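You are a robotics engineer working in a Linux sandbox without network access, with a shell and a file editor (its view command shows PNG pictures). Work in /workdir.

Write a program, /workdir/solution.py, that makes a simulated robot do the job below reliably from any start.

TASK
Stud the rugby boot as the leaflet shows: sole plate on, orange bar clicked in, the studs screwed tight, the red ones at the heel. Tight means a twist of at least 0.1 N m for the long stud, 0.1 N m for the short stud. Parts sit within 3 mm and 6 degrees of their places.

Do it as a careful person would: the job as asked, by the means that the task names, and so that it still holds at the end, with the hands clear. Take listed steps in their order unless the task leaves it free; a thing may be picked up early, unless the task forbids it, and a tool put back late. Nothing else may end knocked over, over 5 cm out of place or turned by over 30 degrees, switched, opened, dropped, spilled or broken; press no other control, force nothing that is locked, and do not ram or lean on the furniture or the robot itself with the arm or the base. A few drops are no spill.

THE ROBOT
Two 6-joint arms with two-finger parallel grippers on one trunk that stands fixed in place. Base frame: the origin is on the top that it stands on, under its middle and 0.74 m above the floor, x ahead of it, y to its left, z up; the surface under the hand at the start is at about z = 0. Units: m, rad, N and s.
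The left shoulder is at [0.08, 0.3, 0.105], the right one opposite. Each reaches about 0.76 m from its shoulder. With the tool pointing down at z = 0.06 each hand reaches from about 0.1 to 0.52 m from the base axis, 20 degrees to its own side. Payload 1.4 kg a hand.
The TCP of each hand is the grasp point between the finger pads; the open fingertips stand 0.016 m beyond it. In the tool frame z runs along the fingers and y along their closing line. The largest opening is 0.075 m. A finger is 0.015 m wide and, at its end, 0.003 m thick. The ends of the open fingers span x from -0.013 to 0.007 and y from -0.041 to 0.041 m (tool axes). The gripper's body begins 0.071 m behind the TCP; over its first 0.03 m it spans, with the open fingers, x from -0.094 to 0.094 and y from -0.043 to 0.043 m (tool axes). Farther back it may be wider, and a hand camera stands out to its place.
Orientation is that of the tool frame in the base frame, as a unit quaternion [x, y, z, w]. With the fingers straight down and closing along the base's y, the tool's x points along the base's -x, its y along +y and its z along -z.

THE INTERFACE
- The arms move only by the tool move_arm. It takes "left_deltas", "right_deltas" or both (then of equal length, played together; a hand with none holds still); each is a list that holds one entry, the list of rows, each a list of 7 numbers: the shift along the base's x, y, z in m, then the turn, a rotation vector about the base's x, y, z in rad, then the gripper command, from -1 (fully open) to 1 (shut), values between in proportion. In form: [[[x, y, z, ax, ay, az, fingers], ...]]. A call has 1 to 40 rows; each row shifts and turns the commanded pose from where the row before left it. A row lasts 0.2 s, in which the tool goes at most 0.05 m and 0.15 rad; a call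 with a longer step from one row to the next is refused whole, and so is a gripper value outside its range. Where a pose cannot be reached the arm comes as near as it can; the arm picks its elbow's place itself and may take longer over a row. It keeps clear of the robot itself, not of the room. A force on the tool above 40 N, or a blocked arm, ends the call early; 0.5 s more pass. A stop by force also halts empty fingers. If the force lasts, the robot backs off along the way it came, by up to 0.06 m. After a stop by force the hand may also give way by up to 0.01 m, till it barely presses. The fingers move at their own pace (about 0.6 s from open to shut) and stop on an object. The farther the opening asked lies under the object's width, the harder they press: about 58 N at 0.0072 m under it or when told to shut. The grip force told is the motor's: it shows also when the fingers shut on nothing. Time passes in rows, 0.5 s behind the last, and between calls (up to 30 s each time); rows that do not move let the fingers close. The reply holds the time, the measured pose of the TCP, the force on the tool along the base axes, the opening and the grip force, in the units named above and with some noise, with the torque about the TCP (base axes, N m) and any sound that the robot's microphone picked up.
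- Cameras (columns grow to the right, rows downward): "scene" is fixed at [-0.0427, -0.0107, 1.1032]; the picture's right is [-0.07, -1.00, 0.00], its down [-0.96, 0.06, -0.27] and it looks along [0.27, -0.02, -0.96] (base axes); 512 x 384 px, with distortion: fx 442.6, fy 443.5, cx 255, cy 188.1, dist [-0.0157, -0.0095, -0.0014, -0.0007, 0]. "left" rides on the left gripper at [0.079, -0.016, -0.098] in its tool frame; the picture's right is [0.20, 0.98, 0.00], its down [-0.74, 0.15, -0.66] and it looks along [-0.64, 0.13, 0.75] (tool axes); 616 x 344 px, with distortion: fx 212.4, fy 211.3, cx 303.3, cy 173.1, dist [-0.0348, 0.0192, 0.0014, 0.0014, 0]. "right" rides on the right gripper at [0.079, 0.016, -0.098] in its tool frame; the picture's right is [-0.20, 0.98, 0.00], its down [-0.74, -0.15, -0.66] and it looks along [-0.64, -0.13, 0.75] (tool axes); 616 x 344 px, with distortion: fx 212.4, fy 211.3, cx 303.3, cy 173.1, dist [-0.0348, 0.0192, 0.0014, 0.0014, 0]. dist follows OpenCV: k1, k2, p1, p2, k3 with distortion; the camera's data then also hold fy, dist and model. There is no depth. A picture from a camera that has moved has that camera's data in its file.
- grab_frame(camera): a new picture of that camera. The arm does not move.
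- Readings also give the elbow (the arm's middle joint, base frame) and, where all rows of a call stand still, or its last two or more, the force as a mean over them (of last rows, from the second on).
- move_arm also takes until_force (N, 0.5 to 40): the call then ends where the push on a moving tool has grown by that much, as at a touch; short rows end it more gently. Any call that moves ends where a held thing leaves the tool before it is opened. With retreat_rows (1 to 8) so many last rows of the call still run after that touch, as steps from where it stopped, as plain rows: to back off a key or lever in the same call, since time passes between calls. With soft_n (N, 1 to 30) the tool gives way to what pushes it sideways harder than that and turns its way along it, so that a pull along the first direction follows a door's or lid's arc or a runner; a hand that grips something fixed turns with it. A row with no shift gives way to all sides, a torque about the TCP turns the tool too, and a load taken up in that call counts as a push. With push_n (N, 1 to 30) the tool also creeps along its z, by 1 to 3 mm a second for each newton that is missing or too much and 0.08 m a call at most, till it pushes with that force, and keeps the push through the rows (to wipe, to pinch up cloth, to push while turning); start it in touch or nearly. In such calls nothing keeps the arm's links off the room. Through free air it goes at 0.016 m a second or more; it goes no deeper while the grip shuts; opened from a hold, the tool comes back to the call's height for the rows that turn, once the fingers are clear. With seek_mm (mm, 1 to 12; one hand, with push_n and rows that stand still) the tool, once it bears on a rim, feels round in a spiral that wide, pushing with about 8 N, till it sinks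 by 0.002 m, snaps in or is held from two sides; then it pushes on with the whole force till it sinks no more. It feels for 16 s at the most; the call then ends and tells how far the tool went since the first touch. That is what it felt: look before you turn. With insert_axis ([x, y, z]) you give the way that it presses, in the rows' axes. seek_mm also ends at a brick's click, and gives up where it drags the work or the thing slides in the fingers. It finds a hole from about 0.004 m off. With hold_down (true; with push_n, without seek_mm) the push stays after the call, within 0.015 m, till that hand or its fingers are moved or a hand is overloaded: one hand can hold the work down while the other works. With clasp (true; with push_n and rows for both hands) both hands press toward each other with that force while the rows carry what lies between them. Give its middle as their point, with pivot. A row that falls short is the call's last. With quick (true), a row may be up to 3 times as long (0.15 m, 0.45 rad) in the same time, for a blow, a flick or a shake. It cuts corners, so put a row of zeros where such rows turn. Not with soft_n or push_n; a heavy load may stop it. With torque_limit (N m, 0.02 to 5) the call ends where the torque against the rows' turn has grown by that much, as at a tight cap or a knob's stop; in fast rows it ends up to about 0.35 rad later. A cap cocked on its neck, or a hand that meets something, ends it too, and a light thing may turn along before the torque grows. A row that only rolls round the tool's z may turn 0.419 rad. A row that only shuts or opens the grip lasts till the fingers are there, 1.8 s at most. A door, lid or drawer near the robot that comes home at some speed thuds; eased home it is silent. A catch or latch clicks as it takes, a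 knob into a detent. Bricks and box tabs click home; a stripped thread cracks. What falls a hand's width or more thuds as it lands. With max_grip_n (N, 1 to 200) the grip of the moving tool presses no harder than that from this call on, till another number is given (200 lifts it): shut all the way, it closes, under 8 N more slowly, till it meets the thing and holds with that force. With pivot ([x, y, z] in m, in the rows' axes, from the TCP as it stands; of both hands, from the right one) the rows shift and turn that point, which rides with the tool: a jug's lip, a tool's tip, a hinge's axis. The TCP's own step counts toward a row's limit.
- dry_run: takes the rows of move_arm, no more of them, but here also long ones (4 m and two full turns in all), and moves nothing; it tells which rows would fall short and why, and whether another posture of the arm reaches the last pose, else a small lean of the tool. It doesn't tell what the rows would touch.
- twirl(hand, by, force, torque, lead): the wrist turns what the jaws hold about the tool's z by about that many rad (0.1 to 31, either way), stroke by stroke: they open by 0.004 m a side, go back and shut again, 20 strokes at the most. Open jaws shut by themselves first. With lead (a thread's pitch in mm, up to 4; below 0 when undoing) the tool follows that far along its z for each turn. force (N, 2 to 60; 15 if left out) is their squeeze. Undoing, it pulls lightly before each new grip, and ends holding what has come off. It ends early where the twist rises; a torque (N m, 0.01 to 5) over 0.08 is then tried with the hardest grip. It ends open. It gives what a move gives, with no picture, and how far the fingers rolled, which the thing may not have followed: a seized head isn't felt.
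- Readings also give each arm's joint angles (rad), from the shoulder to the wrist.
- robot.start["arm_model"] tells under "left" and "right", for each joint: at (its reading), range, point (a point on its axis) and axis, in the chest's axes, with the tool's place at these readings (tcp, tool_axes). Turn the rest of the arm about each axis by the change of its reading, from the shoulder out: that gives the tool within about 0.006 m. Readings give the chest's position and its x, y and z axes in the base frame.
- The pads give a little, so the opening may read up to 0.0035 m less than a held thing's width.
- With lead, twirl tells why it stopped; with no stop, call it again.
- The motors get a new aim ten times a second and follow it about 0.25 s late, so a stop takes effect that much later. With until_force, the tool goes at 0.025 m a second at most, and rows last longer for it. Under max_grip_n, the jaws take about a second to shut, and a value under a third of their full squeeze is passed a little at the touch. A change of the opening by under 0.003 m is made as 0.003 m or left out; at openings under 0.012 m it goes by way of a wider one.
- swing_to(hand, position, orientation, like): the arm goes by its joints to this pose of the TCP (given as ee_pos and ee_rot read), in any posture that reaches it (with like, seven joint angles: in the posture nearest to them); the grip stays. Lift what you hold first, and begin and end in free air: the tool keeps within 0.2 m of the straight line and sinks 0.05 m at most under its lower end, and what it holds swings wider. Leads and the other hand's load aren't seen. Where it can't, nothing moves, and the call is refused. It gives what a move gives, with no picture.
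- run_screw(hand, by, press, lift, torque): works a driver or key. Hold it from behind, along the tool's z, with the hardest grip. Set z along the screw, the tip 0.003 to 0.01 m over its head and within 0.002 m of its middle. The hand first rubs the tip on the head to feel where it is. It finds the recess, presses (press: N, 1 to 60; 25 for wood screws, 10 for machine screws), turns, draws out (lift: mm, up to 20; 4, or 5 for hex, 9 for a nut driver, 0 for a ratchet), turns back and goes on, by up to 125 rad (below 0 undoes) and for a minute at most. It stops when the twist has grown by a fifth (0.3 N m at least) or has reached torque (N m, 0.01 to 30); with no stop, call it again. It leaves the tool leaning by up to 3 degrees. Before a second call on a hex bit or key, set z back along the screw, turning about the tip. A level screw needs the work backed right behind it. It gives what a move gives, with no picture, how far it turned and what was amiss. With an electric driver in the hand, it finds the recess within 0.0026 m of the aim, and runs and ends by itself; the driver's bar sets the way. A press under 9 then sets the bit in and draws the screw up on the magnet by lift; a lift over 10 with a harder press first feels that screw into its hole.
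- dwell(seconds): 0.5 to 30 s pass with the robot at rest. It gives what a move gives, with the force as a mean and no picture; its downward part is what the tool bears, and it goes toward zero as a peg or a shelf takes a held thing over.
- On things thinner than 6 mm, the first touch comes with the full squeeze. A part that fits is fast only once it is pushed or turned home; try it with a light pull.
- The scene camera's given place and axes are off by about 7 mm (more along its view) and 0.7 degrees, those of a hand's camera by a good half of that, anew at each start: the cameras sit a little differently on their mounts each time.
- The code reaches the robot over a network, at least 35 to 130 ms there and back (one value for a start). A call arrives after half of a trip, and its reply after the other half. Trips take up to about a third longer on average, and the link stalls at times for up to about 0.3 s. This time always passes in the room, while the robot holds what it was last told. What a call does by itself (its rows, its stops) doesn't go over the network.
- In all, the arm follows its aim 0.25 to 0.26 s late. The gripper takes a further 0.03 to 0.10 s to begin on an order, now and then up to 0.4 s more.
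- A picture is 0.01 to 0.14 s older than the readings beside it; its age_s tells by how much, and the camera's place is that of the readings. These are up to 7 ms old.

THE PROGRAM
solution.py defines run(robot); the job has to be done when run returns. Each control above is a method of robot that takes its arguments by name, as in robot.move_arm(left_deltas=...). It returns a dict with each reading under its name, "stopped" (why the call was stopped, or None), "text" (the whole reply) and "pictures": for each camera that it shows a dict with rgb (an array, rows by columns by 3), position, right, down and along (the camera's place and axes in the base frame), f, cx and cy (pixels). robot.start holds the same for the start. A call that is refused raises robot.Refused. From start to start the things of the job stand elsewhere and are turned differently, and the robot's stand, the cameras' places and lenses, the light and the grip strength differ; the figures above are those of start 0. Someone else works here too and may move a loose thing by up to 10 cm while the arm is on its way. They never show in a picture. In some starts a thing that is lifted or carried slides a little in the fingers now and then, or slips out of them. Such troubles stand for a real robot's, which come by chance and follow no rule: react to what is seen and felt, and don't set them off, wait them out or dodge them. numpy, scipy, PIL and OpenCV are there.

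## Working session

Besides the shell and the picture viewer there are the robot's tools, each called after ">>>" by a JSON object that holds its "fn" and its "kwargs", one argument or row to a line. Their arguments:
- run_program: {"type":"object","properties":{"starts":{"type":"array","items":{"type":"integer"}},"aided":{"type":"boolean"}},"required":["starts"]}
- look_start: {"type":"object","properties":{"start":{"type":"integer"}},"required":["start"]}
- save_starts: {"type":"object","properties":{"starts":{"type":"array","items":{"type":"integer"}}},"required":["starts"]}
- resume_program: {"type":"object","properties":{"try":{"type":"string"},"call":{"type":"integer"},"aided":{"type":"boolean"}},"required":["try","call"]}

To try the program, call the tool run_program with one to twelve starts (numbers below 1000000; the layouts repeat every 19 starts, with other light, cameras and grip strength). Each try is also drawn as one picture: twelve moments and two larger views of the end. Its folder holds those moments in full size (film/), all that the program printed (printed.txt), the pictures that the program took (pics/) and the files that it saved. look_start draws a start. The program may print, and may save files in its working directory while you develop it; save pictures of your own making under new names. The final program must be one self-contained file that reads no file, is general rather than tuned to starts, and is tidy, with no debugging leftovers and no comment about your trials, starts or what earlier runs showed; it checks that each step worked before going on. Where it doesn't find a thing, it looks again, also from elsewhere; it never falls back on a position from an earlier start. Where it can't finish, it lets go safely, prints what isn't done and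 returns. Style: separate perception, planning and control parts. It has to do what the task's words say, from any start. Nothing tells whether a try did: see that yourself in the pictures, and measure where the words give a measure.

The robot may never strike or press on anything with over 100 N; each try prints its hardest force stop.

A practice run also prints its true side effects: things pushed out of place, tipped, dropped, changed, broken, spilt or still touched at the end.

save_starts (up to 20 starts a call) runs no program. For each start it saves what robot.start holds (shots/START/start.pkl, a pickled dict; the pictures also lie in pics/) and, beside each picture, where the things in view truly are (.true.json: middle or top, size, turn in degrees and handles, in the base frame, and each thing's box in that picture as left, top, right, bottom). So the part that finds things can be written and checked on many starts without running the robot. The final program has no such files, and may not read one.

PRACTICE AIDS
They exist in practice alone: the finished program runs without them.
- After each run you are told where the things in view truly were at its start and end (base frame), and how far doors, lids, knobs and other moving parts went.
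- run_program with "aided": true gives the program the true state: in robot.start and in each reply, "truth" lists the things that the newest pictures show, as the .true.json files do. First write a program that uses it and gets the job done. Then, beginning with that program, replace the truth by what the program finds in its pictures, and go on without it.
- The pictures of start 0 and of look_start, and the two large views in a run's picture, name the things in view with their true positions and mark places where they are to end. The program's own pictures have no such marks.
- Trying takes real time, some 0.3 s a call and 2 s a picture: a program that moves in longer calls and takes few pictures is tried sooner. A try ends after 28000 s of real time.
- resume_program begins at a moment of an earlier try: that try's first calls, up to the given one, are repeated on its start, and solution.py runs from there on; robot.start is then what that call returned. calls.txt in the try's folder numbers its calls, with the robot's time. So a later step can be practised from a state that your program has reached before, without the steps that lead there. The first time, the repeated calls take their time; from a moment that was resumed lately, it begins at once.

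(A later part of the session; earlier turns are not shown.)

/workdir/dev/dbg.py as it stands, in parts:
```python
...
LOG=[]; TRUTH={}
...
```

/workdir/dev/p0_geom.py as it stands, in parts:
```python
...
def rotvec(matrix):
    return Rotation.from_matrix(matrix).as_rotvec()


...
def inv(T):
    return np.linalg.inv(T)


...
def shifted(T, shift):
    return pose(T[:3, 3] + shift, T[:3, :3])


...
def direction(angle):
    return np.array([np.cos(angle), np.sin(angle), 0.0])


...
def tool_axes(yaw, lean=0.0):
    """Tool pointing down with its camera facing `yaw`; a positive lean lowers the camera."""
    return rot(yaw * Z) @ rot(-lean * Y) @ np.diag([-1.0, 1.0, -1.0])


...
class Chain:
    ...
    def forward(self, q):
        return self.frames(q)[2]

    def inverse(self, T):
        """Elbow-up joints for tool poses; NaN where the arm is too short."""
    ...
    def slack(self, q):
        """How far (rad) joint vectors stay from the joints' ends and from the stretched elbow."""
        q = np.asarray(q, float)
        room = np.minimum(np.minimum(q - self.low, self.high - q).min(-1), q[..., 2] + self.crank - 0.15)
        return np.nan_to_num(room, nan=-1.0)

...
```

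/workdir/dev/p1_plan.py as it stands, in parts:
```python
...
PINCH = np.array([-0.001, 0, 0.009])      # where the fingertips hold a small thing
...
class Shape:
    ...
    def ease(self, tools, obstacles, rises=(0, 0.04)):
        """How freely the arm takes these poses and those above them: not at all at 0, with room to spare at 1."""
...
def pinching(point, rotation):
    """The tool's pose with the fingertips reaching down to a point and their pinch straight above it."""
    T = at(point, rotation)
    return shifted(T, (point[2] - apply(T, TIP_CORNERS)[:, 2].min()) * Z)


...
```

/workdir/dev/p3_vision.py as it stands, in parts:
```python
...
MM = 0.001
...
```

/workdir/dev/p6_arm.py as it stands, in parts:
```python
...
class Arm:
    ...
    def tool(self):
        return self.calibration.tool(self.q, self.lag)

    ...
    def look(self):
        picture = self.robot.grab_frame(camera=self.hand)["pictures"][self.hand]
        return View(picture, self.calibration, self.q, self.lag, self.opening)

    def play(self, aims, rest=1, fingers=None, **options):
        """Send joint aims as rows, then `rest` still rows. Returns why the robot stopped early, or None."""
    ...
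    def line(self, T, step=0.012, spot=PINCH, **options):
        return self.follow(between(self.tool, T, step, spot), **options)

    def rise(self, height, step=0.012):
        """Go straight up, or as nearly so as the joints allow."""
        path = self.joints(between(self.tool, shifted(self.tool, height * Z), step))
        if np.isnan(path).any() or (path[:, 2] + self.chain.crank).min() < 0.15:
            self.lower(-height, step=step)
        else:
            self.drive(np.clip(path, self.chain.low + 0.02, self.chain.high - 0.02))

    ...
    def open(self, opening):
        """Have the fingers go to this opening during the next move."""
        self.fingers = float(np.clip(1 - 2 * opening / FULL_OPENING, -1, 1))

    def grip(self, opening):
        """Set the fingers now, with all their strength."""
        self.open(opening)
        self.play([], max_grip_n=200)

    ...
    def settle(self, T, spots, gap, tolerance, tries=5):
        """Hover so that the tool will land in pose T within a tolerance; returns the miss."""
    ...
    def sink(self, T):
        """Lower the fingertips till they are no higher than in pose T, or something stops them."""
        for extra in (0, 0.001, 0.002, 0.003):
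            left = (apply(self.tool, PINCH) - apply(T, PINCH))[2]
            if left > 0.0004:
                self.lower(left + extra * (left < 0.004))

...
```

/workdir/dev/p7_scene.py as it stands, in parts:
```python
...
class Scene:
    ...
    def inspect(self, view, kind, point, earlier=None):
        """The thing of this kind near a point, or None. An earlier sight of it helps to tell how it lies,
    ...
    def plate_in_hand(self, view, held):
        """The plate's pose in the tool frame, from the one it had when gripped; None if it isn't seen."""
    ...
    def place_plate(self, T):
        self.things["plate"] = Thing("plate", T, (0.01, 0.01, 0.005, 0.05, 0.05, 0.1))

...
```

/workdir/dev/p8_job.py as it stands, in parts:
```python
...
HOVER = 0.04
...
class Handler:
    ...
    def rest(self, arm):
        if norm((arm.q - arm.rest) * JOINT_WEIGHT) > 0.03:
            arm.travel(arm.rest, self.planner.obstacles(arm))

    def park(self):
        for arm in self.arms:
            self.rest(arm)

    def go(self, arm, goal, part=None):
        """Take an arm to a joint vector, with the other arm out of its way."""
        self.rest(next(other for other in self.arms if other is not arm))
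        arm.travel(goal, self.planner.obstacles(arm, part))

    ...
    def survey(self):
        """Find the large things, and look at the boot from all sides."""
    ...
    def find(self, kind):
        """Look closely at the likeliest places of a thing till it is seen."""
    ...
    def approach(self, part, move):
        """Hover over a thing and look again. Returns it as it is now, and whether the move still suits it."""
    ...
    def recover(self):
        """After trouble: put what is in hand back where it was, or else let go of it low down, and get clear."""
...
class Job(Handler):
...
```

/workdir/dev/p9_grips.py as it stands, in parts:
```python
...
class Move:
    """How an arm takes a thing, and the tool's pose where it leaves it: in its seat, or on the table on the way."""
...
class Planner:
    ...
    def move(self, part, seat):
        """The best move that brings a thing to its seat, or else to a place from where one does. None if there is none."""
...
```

```bash
cd /workdir; grep -n "reach" runs/041_start74/calls.txt | head -5 | cut -c1-600; ls runs/041_start74; sed -n 225,232p runs/041_start74/calls.txt | cut -c1-300; sed -n 60,171p dev/p0_geom.py
```

```text
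calls.txt
film
film.png
log.pkl
pics
printed.txt
solution.py
225 601.8 s grab_frame
226 603.3 s move_arm
227 604.1 s swing_to
228 604.9 s move_arm
229 606.5 s move_arm
230 610.1 s move_arm
231 614.0 s move_arm
232 614.1 s grab_frame
    R = rot(vector)
    return pose(centre + R @ (T[:3, 3] - centre), R @ T[:3, :3])


def heading(vector):
    return float(np.arctan2(vector[1], vector[0]))


def direction(angle):
    return np.array([np.cos(angle), np.sin(angle), 0.0])


def wrap(angle, period=2 * np.pi):
    return (angle + period / 2) % period - period / 2


def norm(vector):
    return np.linalg.norm(vector, axis=-1)


def tool_axes(yaw, lean=0.0):
    """Tool pointing down with its camera facing `yaw`; a positive lean lowers the camera."""
    return rot(yaw * Z) @ rot(-lean * Y) @ np.diag([-1.0, 1.0, -1.0])


def spin(axis, angles):
    """Rotation matrices about one base axis (0, 1 or 2) for an array of angles."""
    i, j = (axis + 1) % 3, (axis + 2) % 3
    R = np.zeros(np.shape(angles) + (3, 3))
    R[..., axis, axis] = 1
    R[..., i, i] = R[..., j, j] = np.cos(angles)
    R[..., j, i] = np.sin(angles)
    R[..., i, j] = -np.sin(angles)
    return R


class Chain:
    """One arm as its motors see it. Joint vectors are yaw, three pitches, wrist swing, roll."""

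    JOINTS = [0, 1, 3, 4, 5, 6]
    TOOL_DOWN = np.diag([-1.0, 1.0, -1.0])

    def __init__(self, model, chest):
        at = np.array(model["at"])[self.JOINTS]
        point = np.array(model["point"])[self.JOINTS] + chest
        axis = np.array(model["axis"])[self.JOINTS]
        side = np.sign(axis[0, 2])
        self.sign = np.array([side, 1, 1, 1, -side, -side])
        self.zero = np.array([0, 0, 0, 0, np.pi / 2, 0])
        ends = (np.array(model["range"])[self.JOINTS].T - self.zero) * self.sign
        self.low, self.high = ends.min(0), ends.max(0)
        self.base = np.array([point[0, 0], point[0, 1], point[1, 2]])
        wrist = point[4] + axis[4] * np.dot(point[5] - point[4], axis[4])
        self.shoulder = norm(point[1, :2] - point[0, :2])
        self.upper, self.fore, self.neck = norm(np.diff([*point[1:4], wrist], axis=0))
        self.crank = np.arccos((point[3, 2] - point[2, 2]) / self.fore) - at[1] - at[2]
        self.tcp = np.array(model["tool_axes"]) @ (np.array(model["tcp"]) + chest - wrist) * [1, 0, 1]

    def frames(self, q):
        """Joint points (shoulder, elbow, neck, wrist), the neck's axes and the tool's pose."""
        q = np.asarray(q, float)
        yaw = spin(2, q[..., 0])
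        out, pitch = yaw[..., 0], np.cumsum(q[..., 1:4], axis=-1) + [0, self.crank, 0]
        points = [self.base + self.shoulder * out]
        for k, length in enumerate((self.upper, self.fore, self.neck)):
            angle = pitch[..., k, None]
            points.append(points[-1] + length * (np.sin(angle) * out + np.cos(angle) * Z))
        neck = yaw @ spin(1, pitch[..., 2] - np.pi)
        T = np.zeros(q.shape[:-1] + (4, 4))
        T[..., :3, :3] = neck @ spin(0, q[..., 4]) @ spin(2, q[..., 5]) @ self.TOOL_DOWN
        T[..., :3, 3] = points[-1] + T[..., :3, :3] @ self.tcp
        T[..., 3, 3] = 1
        return np.stack(points, axis=-2), neck, T

    def forward(self, q):
        return self.frames(q)[2]

    def inverse(self, T):
        """Elbow-up joints for tool poses; NaN where the arm is too short."""
        T = np.asarray(T, float)
        wrist = T[..., :3, 3] - T[..., :3, :3] @ self.tcp - self.base
        yaw = np.arctan2(wrist[..., 1], wrist[..., 0])
        R = spin(2, -yaw) @ T[..., :3, :3] @ self.TOOL_DOWN
        swing = -np.arcsin(np.clip(R[..., 1, 2], -1, 1))
        pitch = np.arctan2(R[..., 0, 2], R[..., 2, 2]) + np.pi
        roll = np.arctan2(R[..., 1, 0], R[..., 1, 1])
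        r = np.hypot(wrist[..., 0], wrist[..., 1]) - self.shoulder - self.neck * np.sin(pitch)
        h = wrist[..., 2] - self.neck * np.cos(pitch)
        with np.errstate(invalid="ignore"):
            bend = np.arccos((r * r + h * h - self.upper ** 2 - self.fore ** 2) / (2 * self.upper * self.fore))
        lift = np.arctan2(r, h) - np.arctan2(self.fore * np.sin(bend), self.upper + self.fore * np.cos(bend))
        elbow = bend - self.crank
        return np.stack([yaw, lift, elbow, pitch - lift - elbow, swing, roll], axis=-1)

    def slack(self, q):
        """How far (rad) joint vectors stay from the joints' ends and from the stretched elbow."""
        q = np.asarray(q, float)
        room = np.minimum(np.minimum(q - self.low, self.high - q).min(-1), q[..., 2] + self.crank - 0.15)
        return np.nan_to_num(room, nan=-1.0)

    def axes(self, q):
        """Each joint's axis and a point on it, with the tool's pose."""
        points, neck, T = self.frames(q)
        across = neck[..., 1]
        axis = np.stack([np.broadcast_to(Z, across.shape), across, across, across, neck[..., 0], -T[..., :3, 2]], -2)
        foot = np.broadcast_to(self.base, across.shape)[..., None, :]
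        return axis, np.concatenate([foot, points, points[..., 3:, :]], axis=-2), T

    def jacobian(self, q):
        axis, point, T = self.axes(q)
        return np.vstack([np.cross(axis, T[:3, 3] - point).T, axis.T])
```

```bash
cd /workdir; cat > dev/y6.py <<'E'

def guard(job,rng,count):
    robot=job.arms[0].robot
    for arm in job.arms:
        arm.open(0.032); job.go(arm,np.array([0,-0.1,1.7,1.3,0,0])); arm.play([],3); done=0
        other=next(o for o in job.arms if o is not arm)
        for _ in range(20000):
            if done>=count: break
            u=rng.random(); base=arm.chain.base if u<0.6 else (np.zeros(3) if u<0.8 else other.chain.base)
            way=direction(rng.uniform(-1.9,1.9)); R=tool_axes(rng.uniform(0,6.283),rng.uniform(-0.6,0.9)); h=rng.choice([0.002,0.002,0.02,0.042,0.06])
            poses=np.array([pinching(base*(1,1,0)+r*way+h*Z,R) for r in np.arange(0.18,0.03,-0.005)])
            q=arm.chain.inverse(poses); ok=arm.chain.slack(q)>0.02; n=len(ok) if ok.all() else int(np.argmin(ok))
            if n<18 or abs(q[0,0])>1.9: continue
            up=arm.chain.inverse(shifted(poses[0],0.06*Z))
            if arm.chain.slack(up)<0: continue
            lead=arm.chain.forward(arm.aim+(up-arm.aim)*np.linspace(0,1,9)[:,None])
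            path=np.concatenate([lead,poses[:n]])
            rows=[[*map(float,b[:3,3]-a[:3,3]),*map(float,rotvec(b[:3,:3]@a[:3,:3].T)),float(arm.fingers)] for a,b in zip(path,path[1:])]
            try: r=robot.r.dry_run(**{arm.hand+'_deltas':[rows]}); text=r['text']
            except robot.Refused as e: text='REFUSED '+str(e)
            LOG.append(('dry',dict(hand=arm.hand,path=path,text=text,other=other.q,opening=arm.opening,clock=robot.clock))); done+=1
        job.rest(arm)

def tilt(robot):
    t=[t for t in robot.truth if t['name']=='sole plate']
    return (t[0]['tilt'],t[0]['centre'][2]) if t else (None,None)

def plate_trials(job,rng,count):
    robot=job.arms[0].robot; part=job.find('plate')
    for trial in range(count):
        if part.T[2,2]<0.998 or part.T[2,3]<0.012: print('plate off rest at',trial); break
        for _ in range(300):
            kind=rng.choice(['waist','waist','waist','rail']); lean=rng.uniform(0.35,0.8) if rng.random()<0.8 else rng.uniform(-0.45,0.2)
            x,depth,yaw=rng.uniform(-44,-32),rng.uniform(3.5,7.5),rng.choice([0,np.pi])
            y=-1.1 if kind=='waist' else rng.choice([-15.6,13.6]); skew=rng.uniform(-0.06,0.06)*(kind=='waist')
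            take=part.T@pinching(MM*np.array([x,y,-depth]),tool_axes(yaw+skew,lean)); opening=0.07 if kind=='waist' else 0.023
            eases=[job.planner.ease(a,take[None],opening,part)[0] for a in job.arms]
            if max(eases)>0.4: break
        else: print('no grip'); break
        arm=job.arms[int(np.argmax(eases))]; move=Move(arm,take,opening,take,1); rec=dict(kind=kind,lean=lean,x=x,y=y,depth=depth,yaw=yaw,skew=skew,clock=robot.clock)
        try:
            part,suits=job.approach(part,move)
            if not suits: continue
            arm.line(shifted(move.take,0.012*Z)); arm.settle(move.take,[PINCH],0.01,0.0012,3)
            arm.line(move.take,0.004); arm.settle(move.take,[PINCH],0,0.002,2); arm.sink(shifted(move.take,0.0005*Z))
            rec['pre']=inv(part.T)@arm.tool; rec['mode']=mode=int(rng.random()<0.5)
            arm.open(0); arm.play([],**({'max_grip_n':200} if mode else {}))
            rec['op']=arm.opening; rec['F']=robot.last[arm.hand+'_grasp_force']; low=arm.tool
            held=inv(arm.tool)@part.T
            arm.rise(0.025,0.008); arm.play([],5)
            rec['tilts']=[(200,*tilt(robot),arm.opening,robot.last[arm.hand+'_grasp_force'])]; rec['tool']=inv(low)@arm.tool; rec['held']=held
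            rec['seen']=job.scene.plate_in_hand(job.scene.look(arm),held)
            for F in (40,30,22,16,12,8):
                if rec['tilts'][-1][1] is None or rec['tilts'][-1][1]>=rec['tilts'][0][1]+3 or rec['tilts'][-1][1]>5 or arm.opening<0.008: break
                arm.play([],8,max_grip_n=F); rec['tilts'].append((F,*tilt(robot),arm.opening,robot.last[arm.hand+'_grasp_force']))
            LOG.append(('trial',rec))
            arm.line(shifted(low,0.001*Z),0.005,touching=True); job.scene.place_plate(arm.tool@held)
            arm.grip(opening); arm.rise(HOVER,0.01); job.look(arm)
            part=job.scene.inspect(None,'plate',None) or job.find('plate')
        except Trouble as t:
            print('trouble',trial,str(t)[:60]); job.recover(); part=job.find('plate')

def work(robot):
    rng=np.random.default_rng(int(robot.start['pictures']['scene']['rgb'].sum())); job=Job(robot); job.survey()
    guard(job,rng,100)
    plate_trials(job,rng,18); job.park()
E
./mk dev/y6.py; cat tmp/u1.py
```

```text
exec(open('/workdir/tmp/r.py').read())
NAME={'long':'long stud','short':'short stud','bar':'torsion bar'}; KN={v:k for k,v in NAME.items()}
def world(n):
    f=[f for f in sorted(glob.glob('/workdir/tmp/sv_*.pkl')) if int(f.split('start')[1][:-4])%19==n][-1]
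    d=pickle.load(open(f,'rb')); st=pickle.load(open(f'/workdir/shots/{n}/start.pkl','rb')); job=Job(FakeRobot(st)); sc=job.scene
    h=[t for t in d['truth'] if t['name']=='stud holder'][0]; off=(np.array(h['centre'])-d['things0']['holder'][:3,3])*(1,1,0)
    for k,T in d['things0'].items(): sc.things[k]=Thing(k,shifted(T,off),[1]*6)
    sc.fixtures['rest']=[Box(sc.frame('plate'),*e) for e in PLATE_REST]; sc.fixtures['board']=[Box(sc.frame('boot'),*BACKBOARD)]
    for a in job.arms: a.q=a.rest
    parts=[]
    for t in d['truth']:
        k=KN.get(t['name'])
        if not k: continue
        c=np.array(t['centre']); yaw=np.radians(66 if n==5 and t['tilt']==104 else t['yaw'])
        if any(norm((p.middle-c)[:2])<0.012 for p in parts): continue
        if k=='bar': P=Part(k,flat_pose(*c[:2],yaw),0)
        elif t['tilt']<10: P=Part(k,flat_pose(*c[:2],yaw,0.015),0.015)
        else: P=Part(k,flat_pose(*c[:2],yaw)@PIECES[k].lying(t['tilt'],30),0)
        parts.append(P)
    return job,sorted(parts,key=lambda p:['bar','long','short'].index(p.kind))
def lean(T): return np.degrees(np.arctan2(-T[2,0],-T[2,2]))
def explain(pl,m,P):
    out=f"{P.kind} {(P.middle[:2]*1000).round()} yawoff {np.degrees(wrap(heading(np.cross(m.take[:3,1],Z))-heading(P.T[:,0 if P.kind in GRIP_POINTS else 2]))):.0f} roll {m.take[2,1]:.2f}"
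    for T in (m.take,m.leave):
        q=m.arm.motors(np.array([T,shifted(T,0.04*Z)])); sh=m.arm.shape(m.opening,()); obs=pl.obstacles(m.arm,P,True); sl=m.arm.chain.slack(q).min()
        out+=f' | slack {sl:.2f}'
        if sl>-0.5:
            g=sh.gaps(q,obs); r=(g/sh.margins); i,k=np.unravel_index(r.argmin(),r.shape); b=sh.balls(q)[i,k]; d=[o.distance(b[None])[0]-sh.radii[k] for o in obs]
            out+=f' gap {g[i,k]*1000:.1f} ball {k}'+(str(sh.tool[k,:3].round(3)) if k<len(sh.tool) else '')+(f' obs {np.argmin(d)}/{len(d)}' if min(d)<g[i,k]+1e-6 else ' self/table')
    return out
def steps(n):
    job,parts=world(n); sc=job.scene; B=sc.frame('boot'); h=0
    for i,P in enumerate([Part('plate',sc.frame('plate'),0.012)]+parts):
        sc.spots={k:[p.middle for p in parts[max(i-1,0):] if p.kind==k] for k in PIECES}
        seat=B if P.kind=='plate' else B@BAR_SEAT if P.kind=='bar' else B@pose(HOLES[min(h,5)])
        yield job,P,seat
        if P.kind=='plate': sc.things['plate'].T=B
        else: sc.fitted(P.kind,seat); h+=P.kind!='bar'
if __name__=='__main__':
  only=[a for a in sys.argv[1:] if not a.isdigit()]
  for n in [int(a) for a in sys.argv[1:] if a.isdigit()] or range(19):
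    line=f'{n:2d} '; why=[]; t0=time.time()
    for job,P,seat in steps(n):
        if only and P.kind not in only: continue
        pl=job.planner; m=pl.move(P,seat); line+=f"|{P.kind[0]}{np.degrees(P.tilt):.0f} {m.arm.hand[0].upper()}{m.merit:.1f} {lean(m.take):.0f}>"+(f"{lean(m.leave):.0f}" if m.final else 'ST')
        if m.merit<0.2: why.append(explain(pl,m,P))
    print(line,'%.0fs'%(time.time()-t0),*['\n      '+w for w in why],flush=True)
```

>>> {"fn": "run_program", "kwargs": {
  "starts": [66,68,69,70,72,63,41,44,47,38],
  "aided": true
}}

```text
start 66: the program ran to its end; ended at 515 s after 539 calls; force stops 0; side effects: none; picture: runs/042_start66/film.png
truly, at the start (base frame, m): sole plate middle [0.291, 0.404, 0.015], turned -7.0 degrees; torsion bar middle [0.319, 0.226, 0.007], turned 96.0 degrees; long stud middle [0.541, -0.187, 0.009], turned -54.0 degrees; long stud middle [0.205, -0.254, 0.009], turned 99.0 degrees; short stud middle [0.227, -0.069, 0.009], turned -124.0 degrees; short stud middle [0.293, -0.23, 0.02], turned -90.0 degrees; short stud middle [0.347, -0.23, 0.02], turned -90.0 degrees; short stud middle [0.452, -0.301, 0.009], turned 2.0 degrees; stud holder middle [0.32, -0.23, 0.008], turned -90.0 degrees; sole plate rest middle [0.291, 0.407, 0.006], turned -7.0 degrees; leaflet middle [0.728, 0.129, 0.133], turned -92.0 degrees
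truly, at the end (base frame, m): sole plate middle [0.298, 0.404, 0.015], turned 9.0 degrees; torsion bar middle [0.319, 0.226, 0.007], turned 96.0 degrees; long stud middle [0.541, -0.187, 0.009], turned -54.0 degrees; long stud middle [0.205, -0.254, 0.009], turned 99.0 degrees; short stud middle [0.227, -0.069, 0.009], turned -124.0 degrees; short stud middle [0.293, -0.23, 0.02], turned -90.0 degrees; short stud middle [0.347, -0.23, 0.02], turned -90.0 degrees; short stud middle [0.452, -0.301, 0.009], turned 2.0 degrees; sole plate rest middle [0.258, 0.425, 0.006], turned -12.0 degrees; stud holder middle [0.32, -0.23, 0.008], turned -90.0 degrees

start 68: the program ran to its end; ended at 589 s after 550 calls; force stops 0; side effects: none; picture: runs/042_start68/film.png
truly, at the start (base frame, m): sole plate middle [0.256, 0.443, 0.015], turned -21.0 degrees; torsion bar middle [0.294, 0.235, 0.007], turned -121.0 degrees; long stud middle [0.42, -0.092, 0.009], turned 114.0 degrees; long stud middle [0.364, -0.164, 0.009], turned 84.0 degrees; short stud middle [0.233, -0.088, 0.02], turned -124.0 degrees; short stud middle [0.204, -0.131, 0.02], turned -124.0 degrees; short stud middle [0.537, -0.064, 0.009], turned -59.0 degrees; short stud middle [0.473, -0.236, 0.009], turned 115.0 degrees; sole plate rest middle [0.257, 0.446, 0.006], turned -21.0 degrees; stud holder middle [0.226, -0.146, 0.008], turned -124.0 degrees; leaflet middle [0.708, -0.008, 0.133], turned -82.0 degrees
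truly, at the end (base frame, m): sole plate middle [0.271, 0.44, 0.015], turned -2.0 degrees; torsion bar middle [0.294, 0.235, 0.007], turned -121.0 degrees; long stud middle [0.42, -0.092, 0.009], turned 114.0 degrees; long stud middle [0.364, -0.164, 0.009], turned 84.0 degrees; short stud middle [0.233, -0.088, 0.02], turned -124.0 degrees; short stud middle [0.204, -0.131, 0.02], turned -124.0 degrees; short stud middle [0.537, -0.064, 0.009], turned -59.0 degrees; short stud middle [0.473, -0.236, 0.009], turned 115.0 degrees; sole plate rest middle [0.248, 0.453, 0.006], turned -20.0 degrees; stud holder middle [0.226, -0.146, 0.008], turned -124.0 degrees

start 69: the program ran to its end; ended at 583 s after 572 calls; force stops 0; side effects: none; picture: runs/042_start69/film.png
truly, at the start (base frame, m): sole plate middle [0.278, 0.281, 0.015], turned -20.0 degrees; torsion bar middle [0.291, 0.002, 0.007], turned 143.0 degrees; long stud middle [0.467, -0.267, 0.009], turned -88.0 degrees; long stud middle [0.306, -0.369, 0.009], turned 95.0 degrees; short stud middle [0.215, -0.154, 0.02], turned -73.0 degrees; short stud middle [0.363, -0.25, 0.009], turned 166.0 degrees; short stud middle [0.41, -0.28, 0.009], turned 134.0 degrees; short stud middle [0.465, -0.311, 0.009], turned 135.0 degrees; sole plate rest middle [0.279, 0.284, 0.006], turned -20.0 degrees; stud holder middle [0.256, -0.196, 0.008], turned -73.0 degrees; leaflet middle [0.656, -0.077, 0.133], turned -98.0 degrees
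truly, at the end (base frame, m): sole plate middle [0.274, 0.285, 0.015], turned 6.0 degrees; torsion bar middle [0.291, 0.002, 0.007], turned 143.0 degrees; long stud middle [0.467, -0.267, 0.009], turned -88.0 degrees; long stud middle [0.306, -0.369, 0.009], turned 95.0 degrees; short stud middle [0.215, -0.154, 0.02], turned -73.0 degrees; short stud middle [0.363, -0.25, 0.009], turned 166.0 degrees; short stud middle [0.41, -0.28, 0.009], turned 134.0 degrees; short stud middle [0.465, -0.311, 0.009], turned 135.0 degrees; sole plate rest middle [0.279, 0.285, 0.006], turned -19.0 degrees; stud holder middle [0.256, -0.196, 0.008], turned -73.0 degrees

start 70: the program ran to its end; ended at 467 s after 514 calls; force stops 0; side effects: none; picture: runs/042_start70/film.png
truly, at the start (base frame, m): sole plate middle [0.471, 0.344, 0.015], turned 13.0 degrees; torsion bar middle [0.429, 0.222, 0.007], turned 162.0 degrees; long stud middle [0.421, -0.171, 0.009], turned 179.0 degrees; long stud middle [0.21, -0.265, 0.009], turned 72.0 degrees; short stud middle [0.248, -0.104, 0.009], turned -170.0 degrees; short stud middle [0.409, -0.274, 0.009], turned 143.0 degrees; short stud middle [0.413, -0.381, 0.009], turned -174.0 degrees; stud holder middle [0.32, -0.28, 0.008], turned -90.0 degrees; sole plate rest middle [0.471, 0.347, 0.006], turned 13.0 degrees; leaflet middle [0.602, -0.118, 0.133], turned -77.0 degrees
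truly, at the end (base frame, m): sole plate middle [0.508, 0.362, 0.015], turned 38.0 degrees; long stud middle [0.421, -0.171, 0.009], turned 179.0 degrees; long stud middle [0.21, -0.265, 0.009], turned 72.0 degrees; short stud middle [0.248, -0.104, 0.009], turned -170.0 degrees; short stud middle [0.409, -0.274, 0.009], turned 143.0 degrees; short stud middle [0.413, -0.381, 0.009], turned -174.0 degrees; stud holder middle [0.32, -0.28, 0.008], turned -90.0 degrees; sole plate rest middle [0.476, 0.349, 0.006], turned 16.0 degrees
trouble 4 stopped in row 5 (left hand): the held thing left the tool;

start 72: the program ran to its end; ended at 517 s after 541 calls; force stops 0; side effects: none; picture: runs/042_start72/film.png
truly, at the start (base frame, m): sole plate middle [0.464, 0.459, 0.015], turned -4.0 degrees; torsion bar middle [0.221, 0.155, 0.007], turned 23.0 degrees; long stud middle [0.438, -0.046, 0.009], turned -55.0 degrees; long stud middle [0.186, -0.234, 0.009], turned -147.0 degrees; short stud middle [0.352, -0.077, 0.009], turned 123.0 degrees; short stud middle [0.3, -0.104, 0.009], turned 105.0 degrees; short stud middle [0.327, -0.212, 0.02], turned -74.0 degrees; short stud middle [0.341, -0.262, 0.02], turned -74.0 degrees; stud holder middle [0.301, -0.22, 0.008], turned -74.0 degrees; sole plate rest middle [0.464, 0.463, 0.006], turned -4.0 degrees; leaflet middle [0.718, 0.034, 0.133], turned -86.0 degrees
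truly, at the end (base frame, m): sole plate middle [0.499, 0.485, 0.015], turned 25.0 degrees; torsion bar middle [0.221, 0.155, 0.007], turned 23.0 degrees; long stud middle [0.186, -0.234, 0.009], turned -147.0 degrees; short stud middle [0.352, -0.077, 0.009], turned 123.0 degrees; short stud middle [0.3, -0.104, 0.009], turned 105.0 degrees; short stud middle [0.327, -0.212, 0.02], turned -74.0 degrees; short stud middle [0.341, -0.262, 0.02], turned -74.0 degrees; stud holder middle [0.301, -0.22, 0.008], turned -74.0 degrees; sole plate rest middle [0.468, 0.464, 0.006], turned -2.0 degrees

start 63: the program ran to its end; ended at 566 s after 538 calls; force stops 0; side effects: none; picture: runs/042_start63/film.png
truly, at the start (base frame, m): sole plate middle [0.347, 0.271, 0.015], turned 0.0 degrees; torsion bar middle [0.291, 0.182, 0.007], turned -26.0 degrees; long stud middle [0.347, -0.228, 0.022], turned -90.0 degrees; long stud middle [0.146, -0.289, 0.009], turned -117.0 degrees; short stud middle [0.248, -0.106, 0.009], turned -77.0 degrees; short stud middle [0.439, -0.242, 0.009], turned 122.0 degrees; short stud middle [0.473, -0.424, 0.009], turned -108.0 degrees; sole plate rest middle [0.347, 0.274, 0.006], turned 0.0 degrees; stud holder middle [0.32, -0.28, 0.008], turned -90.0 degrees; leaflet middle [0.717, -0.013, 0.133], turned -84.0 degrees
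truly, at the end (base frame, m): sole plate middle [0.341, 0.281, 0.015], turned 20.0 degrees; torsion bar middle [0.291, 0.182, 0.007], turned -26.0 degrees; long stud middle [0.347, -0.228, 0.022], turned -90.0 degrees; long stud middle [0.146, -0.289, 0.009], turned -117.0 degrees; short stud middle [0.248, -0.106, 0.009], turned -77.0 degrees; short stud middle [0.157, -0.342, 0.009], turned -36.0 degrees; short stud middle [0.439, -0.242, 0.009], turned 122.0 degrees; short stud middle [0.473, -0.424, 0.009], turned -108.0 degrees; stud holder middle [0.32, -0.28, 0.008], turned -90.0 degrees; sole plate rest middle [0.35, 0.274, 0.006], turned 0.0 degrees

start 41: the program ran to its end; ended at 495 s after 522 calls; force stops 0; side effects: none; picture: runs/042_start41/film.png
truly, at the start (base frame, m): sole plate middle [0.325, 0.363, 0.015], turned -4.0 degrees; torsion bar middle [0.275, 0.244, 0.007], turned 114.0 degrees; long stud middle [0.41, -0.227, 0.022], turned -98.0 degrees; long stud middle [0.223, -0.198, 0.009], turned 78.0 degrees; short stud middle [0.117, 0.033, 0.009], turned -153.0 degrees; short stud middle [0.402, -0.279, 0.02], turned -98.0 degrees; short stud middle [0.394, -0.33, 0.02], turned -98.0 degrees; stud holder middle [0.375, -0.275, 0.008], turned -98.0 degrees; sole plate rest middle [0.325, 0.366, 0.006], turned -4.0 degrees; leaflet middle [0.674, 0.044, 0.133], turned -93.0 degrees
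truly, at the end (base frame, m): sole plate middle [0.332, 0.38, 0.015], turned 28.0 degrees; long stud middle [0.41, -0.227, 0.022], turned -98.0 degrees; long stud middle [0.223, -0.198, 0.009], turned 78.0 degrees; short stud middle [0.117, 0.033, 0.009], turned -153.0 degrees; short stud middle [0.402, -0.279, 0.02], turned -98.0 degrees; short stud middle [0.394, -0.33, 0.02], turned -98.0 degrees; sole plate rest middle [0.327, 0.366, 0.006], turned -3.0 degrees; stud holder middle [0.375, -0.275, 0.008], turned -98.0 degrees
trouble 3 stopped in row 5 (left hand): the held thing left the tool;

start 44: the program ran to its end; ended at 569 s after 547 calls; force stops 0; side effects: none; picture: runs/042_start44/film.png
truly, at the start (base frame, m): sole plate middle [0.347, 0.271, 0.015], turned 0.0 degrees; long stud middle [0.347, -0.228, 0.022], turned -90.0 degrees; long stud middle [0.146, -0.289, 0.009], turned -117.0 degrees; short stud middle [0.248, -0.106, 0.009], turned -77.0 degrees; short stud middle [0.157, -0.342, 0.009], turned -36.0 degrees; short stud middle [0.439, -0.242, 0.009], turned 122.0 degrees; short stud middle [0.473, -0.424, 0.009], turned -108.0 degrees; sole plate rest middle [0.347, 0.274, 0.006], turned 0.0 degrees; stud holder middle [0.32, -0.28, 0.008], turned -90.0 degrees; leaflet middle [0.717, -0.013, 0.133], turned -84.0 degrees
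truly, at the end (base frame, m): sole plate middle [0.396, 0.27, 0.015], turned 10.0 degrees; long stud middle [0.347, -0.228, 0.022], turned -90.0 degrees; long stud middle [0.146, -0.289, 0.009], turned -117.0 degrees; short stud middle [0.248, -0.106, 0.009], turned -77.0 degrees; short stud middle [0.157, -0.342, 0.009], turned -36.0 degrees; short stud middle [0.439, -0.242, 0.009], turned 122.0 degrees; short stud middle [0.473, -0.424, 0.009], turned -108.0 degrees; stud holder middle [0.32, -0.28, 0.008], turned -90.0 degrees; sole plate rest middle [0.351, 0.274, 0.006], turned 0.0 degrees
trouble 5 stopped in row 5 (left hand): the held thing left the tool;

start 47: the program ran to its end; ended at 520 s after 525 calls; force stops 0; side effects: none; picture: runs/042_start47/film.png
truly, at the start (base frame, m): sole plate middle [0.291, 0.404, 0.015], turned -7.0 degrees; torsion bar middle [0.319, 0.226, 0.007], turned 96.0 degrees; long stud middle [0.541, -0.187, 0.009], turned -54.0 degrees; long stud middle [0.205, -0.254, 0.009], turned 99.0 degrees; short stud middle [0.227, -0.069, 0.009], turned -124.0 degrees; short stud middle [0.293, -0.23, 0.02], turned -90.0 degrees; short stud middle [0.347, -0.23, 0.02], turned -90.0 degrees; short stud middle [0.452, -0.301, 0.009], turned 2.0 degrees; stud holder middle [0.32, -0.23, 0.008], turned -90.0 degrees; sole plate rest middle [0.291, 0.407, 0.006], turned -7.0 degrees; leaflet middle [0.728, 0.129, 0.133], turned -92.0 degrees
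truly, at the end (base frame, m): sole plate middle [0.29, 0.414, 0.015], turned 3.0 degrees; torsion bar middle [0.319, 0.226, 0.007], turned 96.0 degrees; long stud middle [0.541, -0.187, 0.009], turned -54.0 degrees; short stud middle [0.227, -0.069, 0.009], turned -124.0 degrees; short stud middle [0.293, -0.23, 0.02], turned -90.0 degrees; sole plate rest middle [0.289, 0.408, 0.006], turned -7.0 degrees; stud holder middle [0.32, -0.23, 0.008], turned -90.0 degrees
trouble 5 stopped in row 5 (left hand): the held thing left the tool; 
trouble 6 stopped in row 5 (left hand): the held thing left the tool;

start 38: the program ran to its end; ended at 517 s after 549 calls; force stops 0; side effects: none; picture: runs/042_start38/film.png
truly, at the start (base frame, m): sole plate middle [0.509, 0.336, 0.015], turned -9.0 degrees; torsion bar middle [0.256, 0.108, 0.007], turned 61.0 degrees; long stud middle [0.43, -0.173, 0.009], turned 2.0 degrees; long stud middle [0.293, -0.332, 0.022], turned -90.0 degrees; short stud middle [0.152, -0.091, 0.009], turned -133.0 degrees; short stud middle [0.154, -0.168, 0.009], turned -71.0 degrees; short stud middle [0.428, -0.287, 0.009], turned 61.0 degrees; short stud middle [0.482, -0.372, 0.009], turned -43.0 degrees; stud holder middle [0.32, -0.28, 0.008], turned -90.0 degrees; sole plate rest middle [0.51, 0.34, 0.006], turned -9.0 degrees; leaflet middle [0.616, -0.069, 0.133], turned -104.0 degrees
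truly, at the end (base frame, m): sole plate middle [0.528, 0.346, 0.015], turned 5.0 degrees; torsion bar middle [0.256, 0.108, 0.007], turned 61.0 degrees; long stud middle [0.43, -0.173, 0.009], turned 2.0 degrees; long stud middle [0.293, -0.332, 0.022], turned -90.0 degrees; short stud middle [0.152, -0.091, 0.009], turned -133.0 degrees; short stud middle [0.154, -0.168, 0.009], turned -71.0 degrees; short stud middle [0.428, -0.287, 0.009], turned 61.0 degrees; short stud middle [0.482, -0.372, 0.009], turned -43.0 degrees; stud holder middle [0.32, -0.28, 0.008], turned -90.0 degrees; sole plate rest middle [0.514, 0.341, 0.006], turned -7.0 degrees
```

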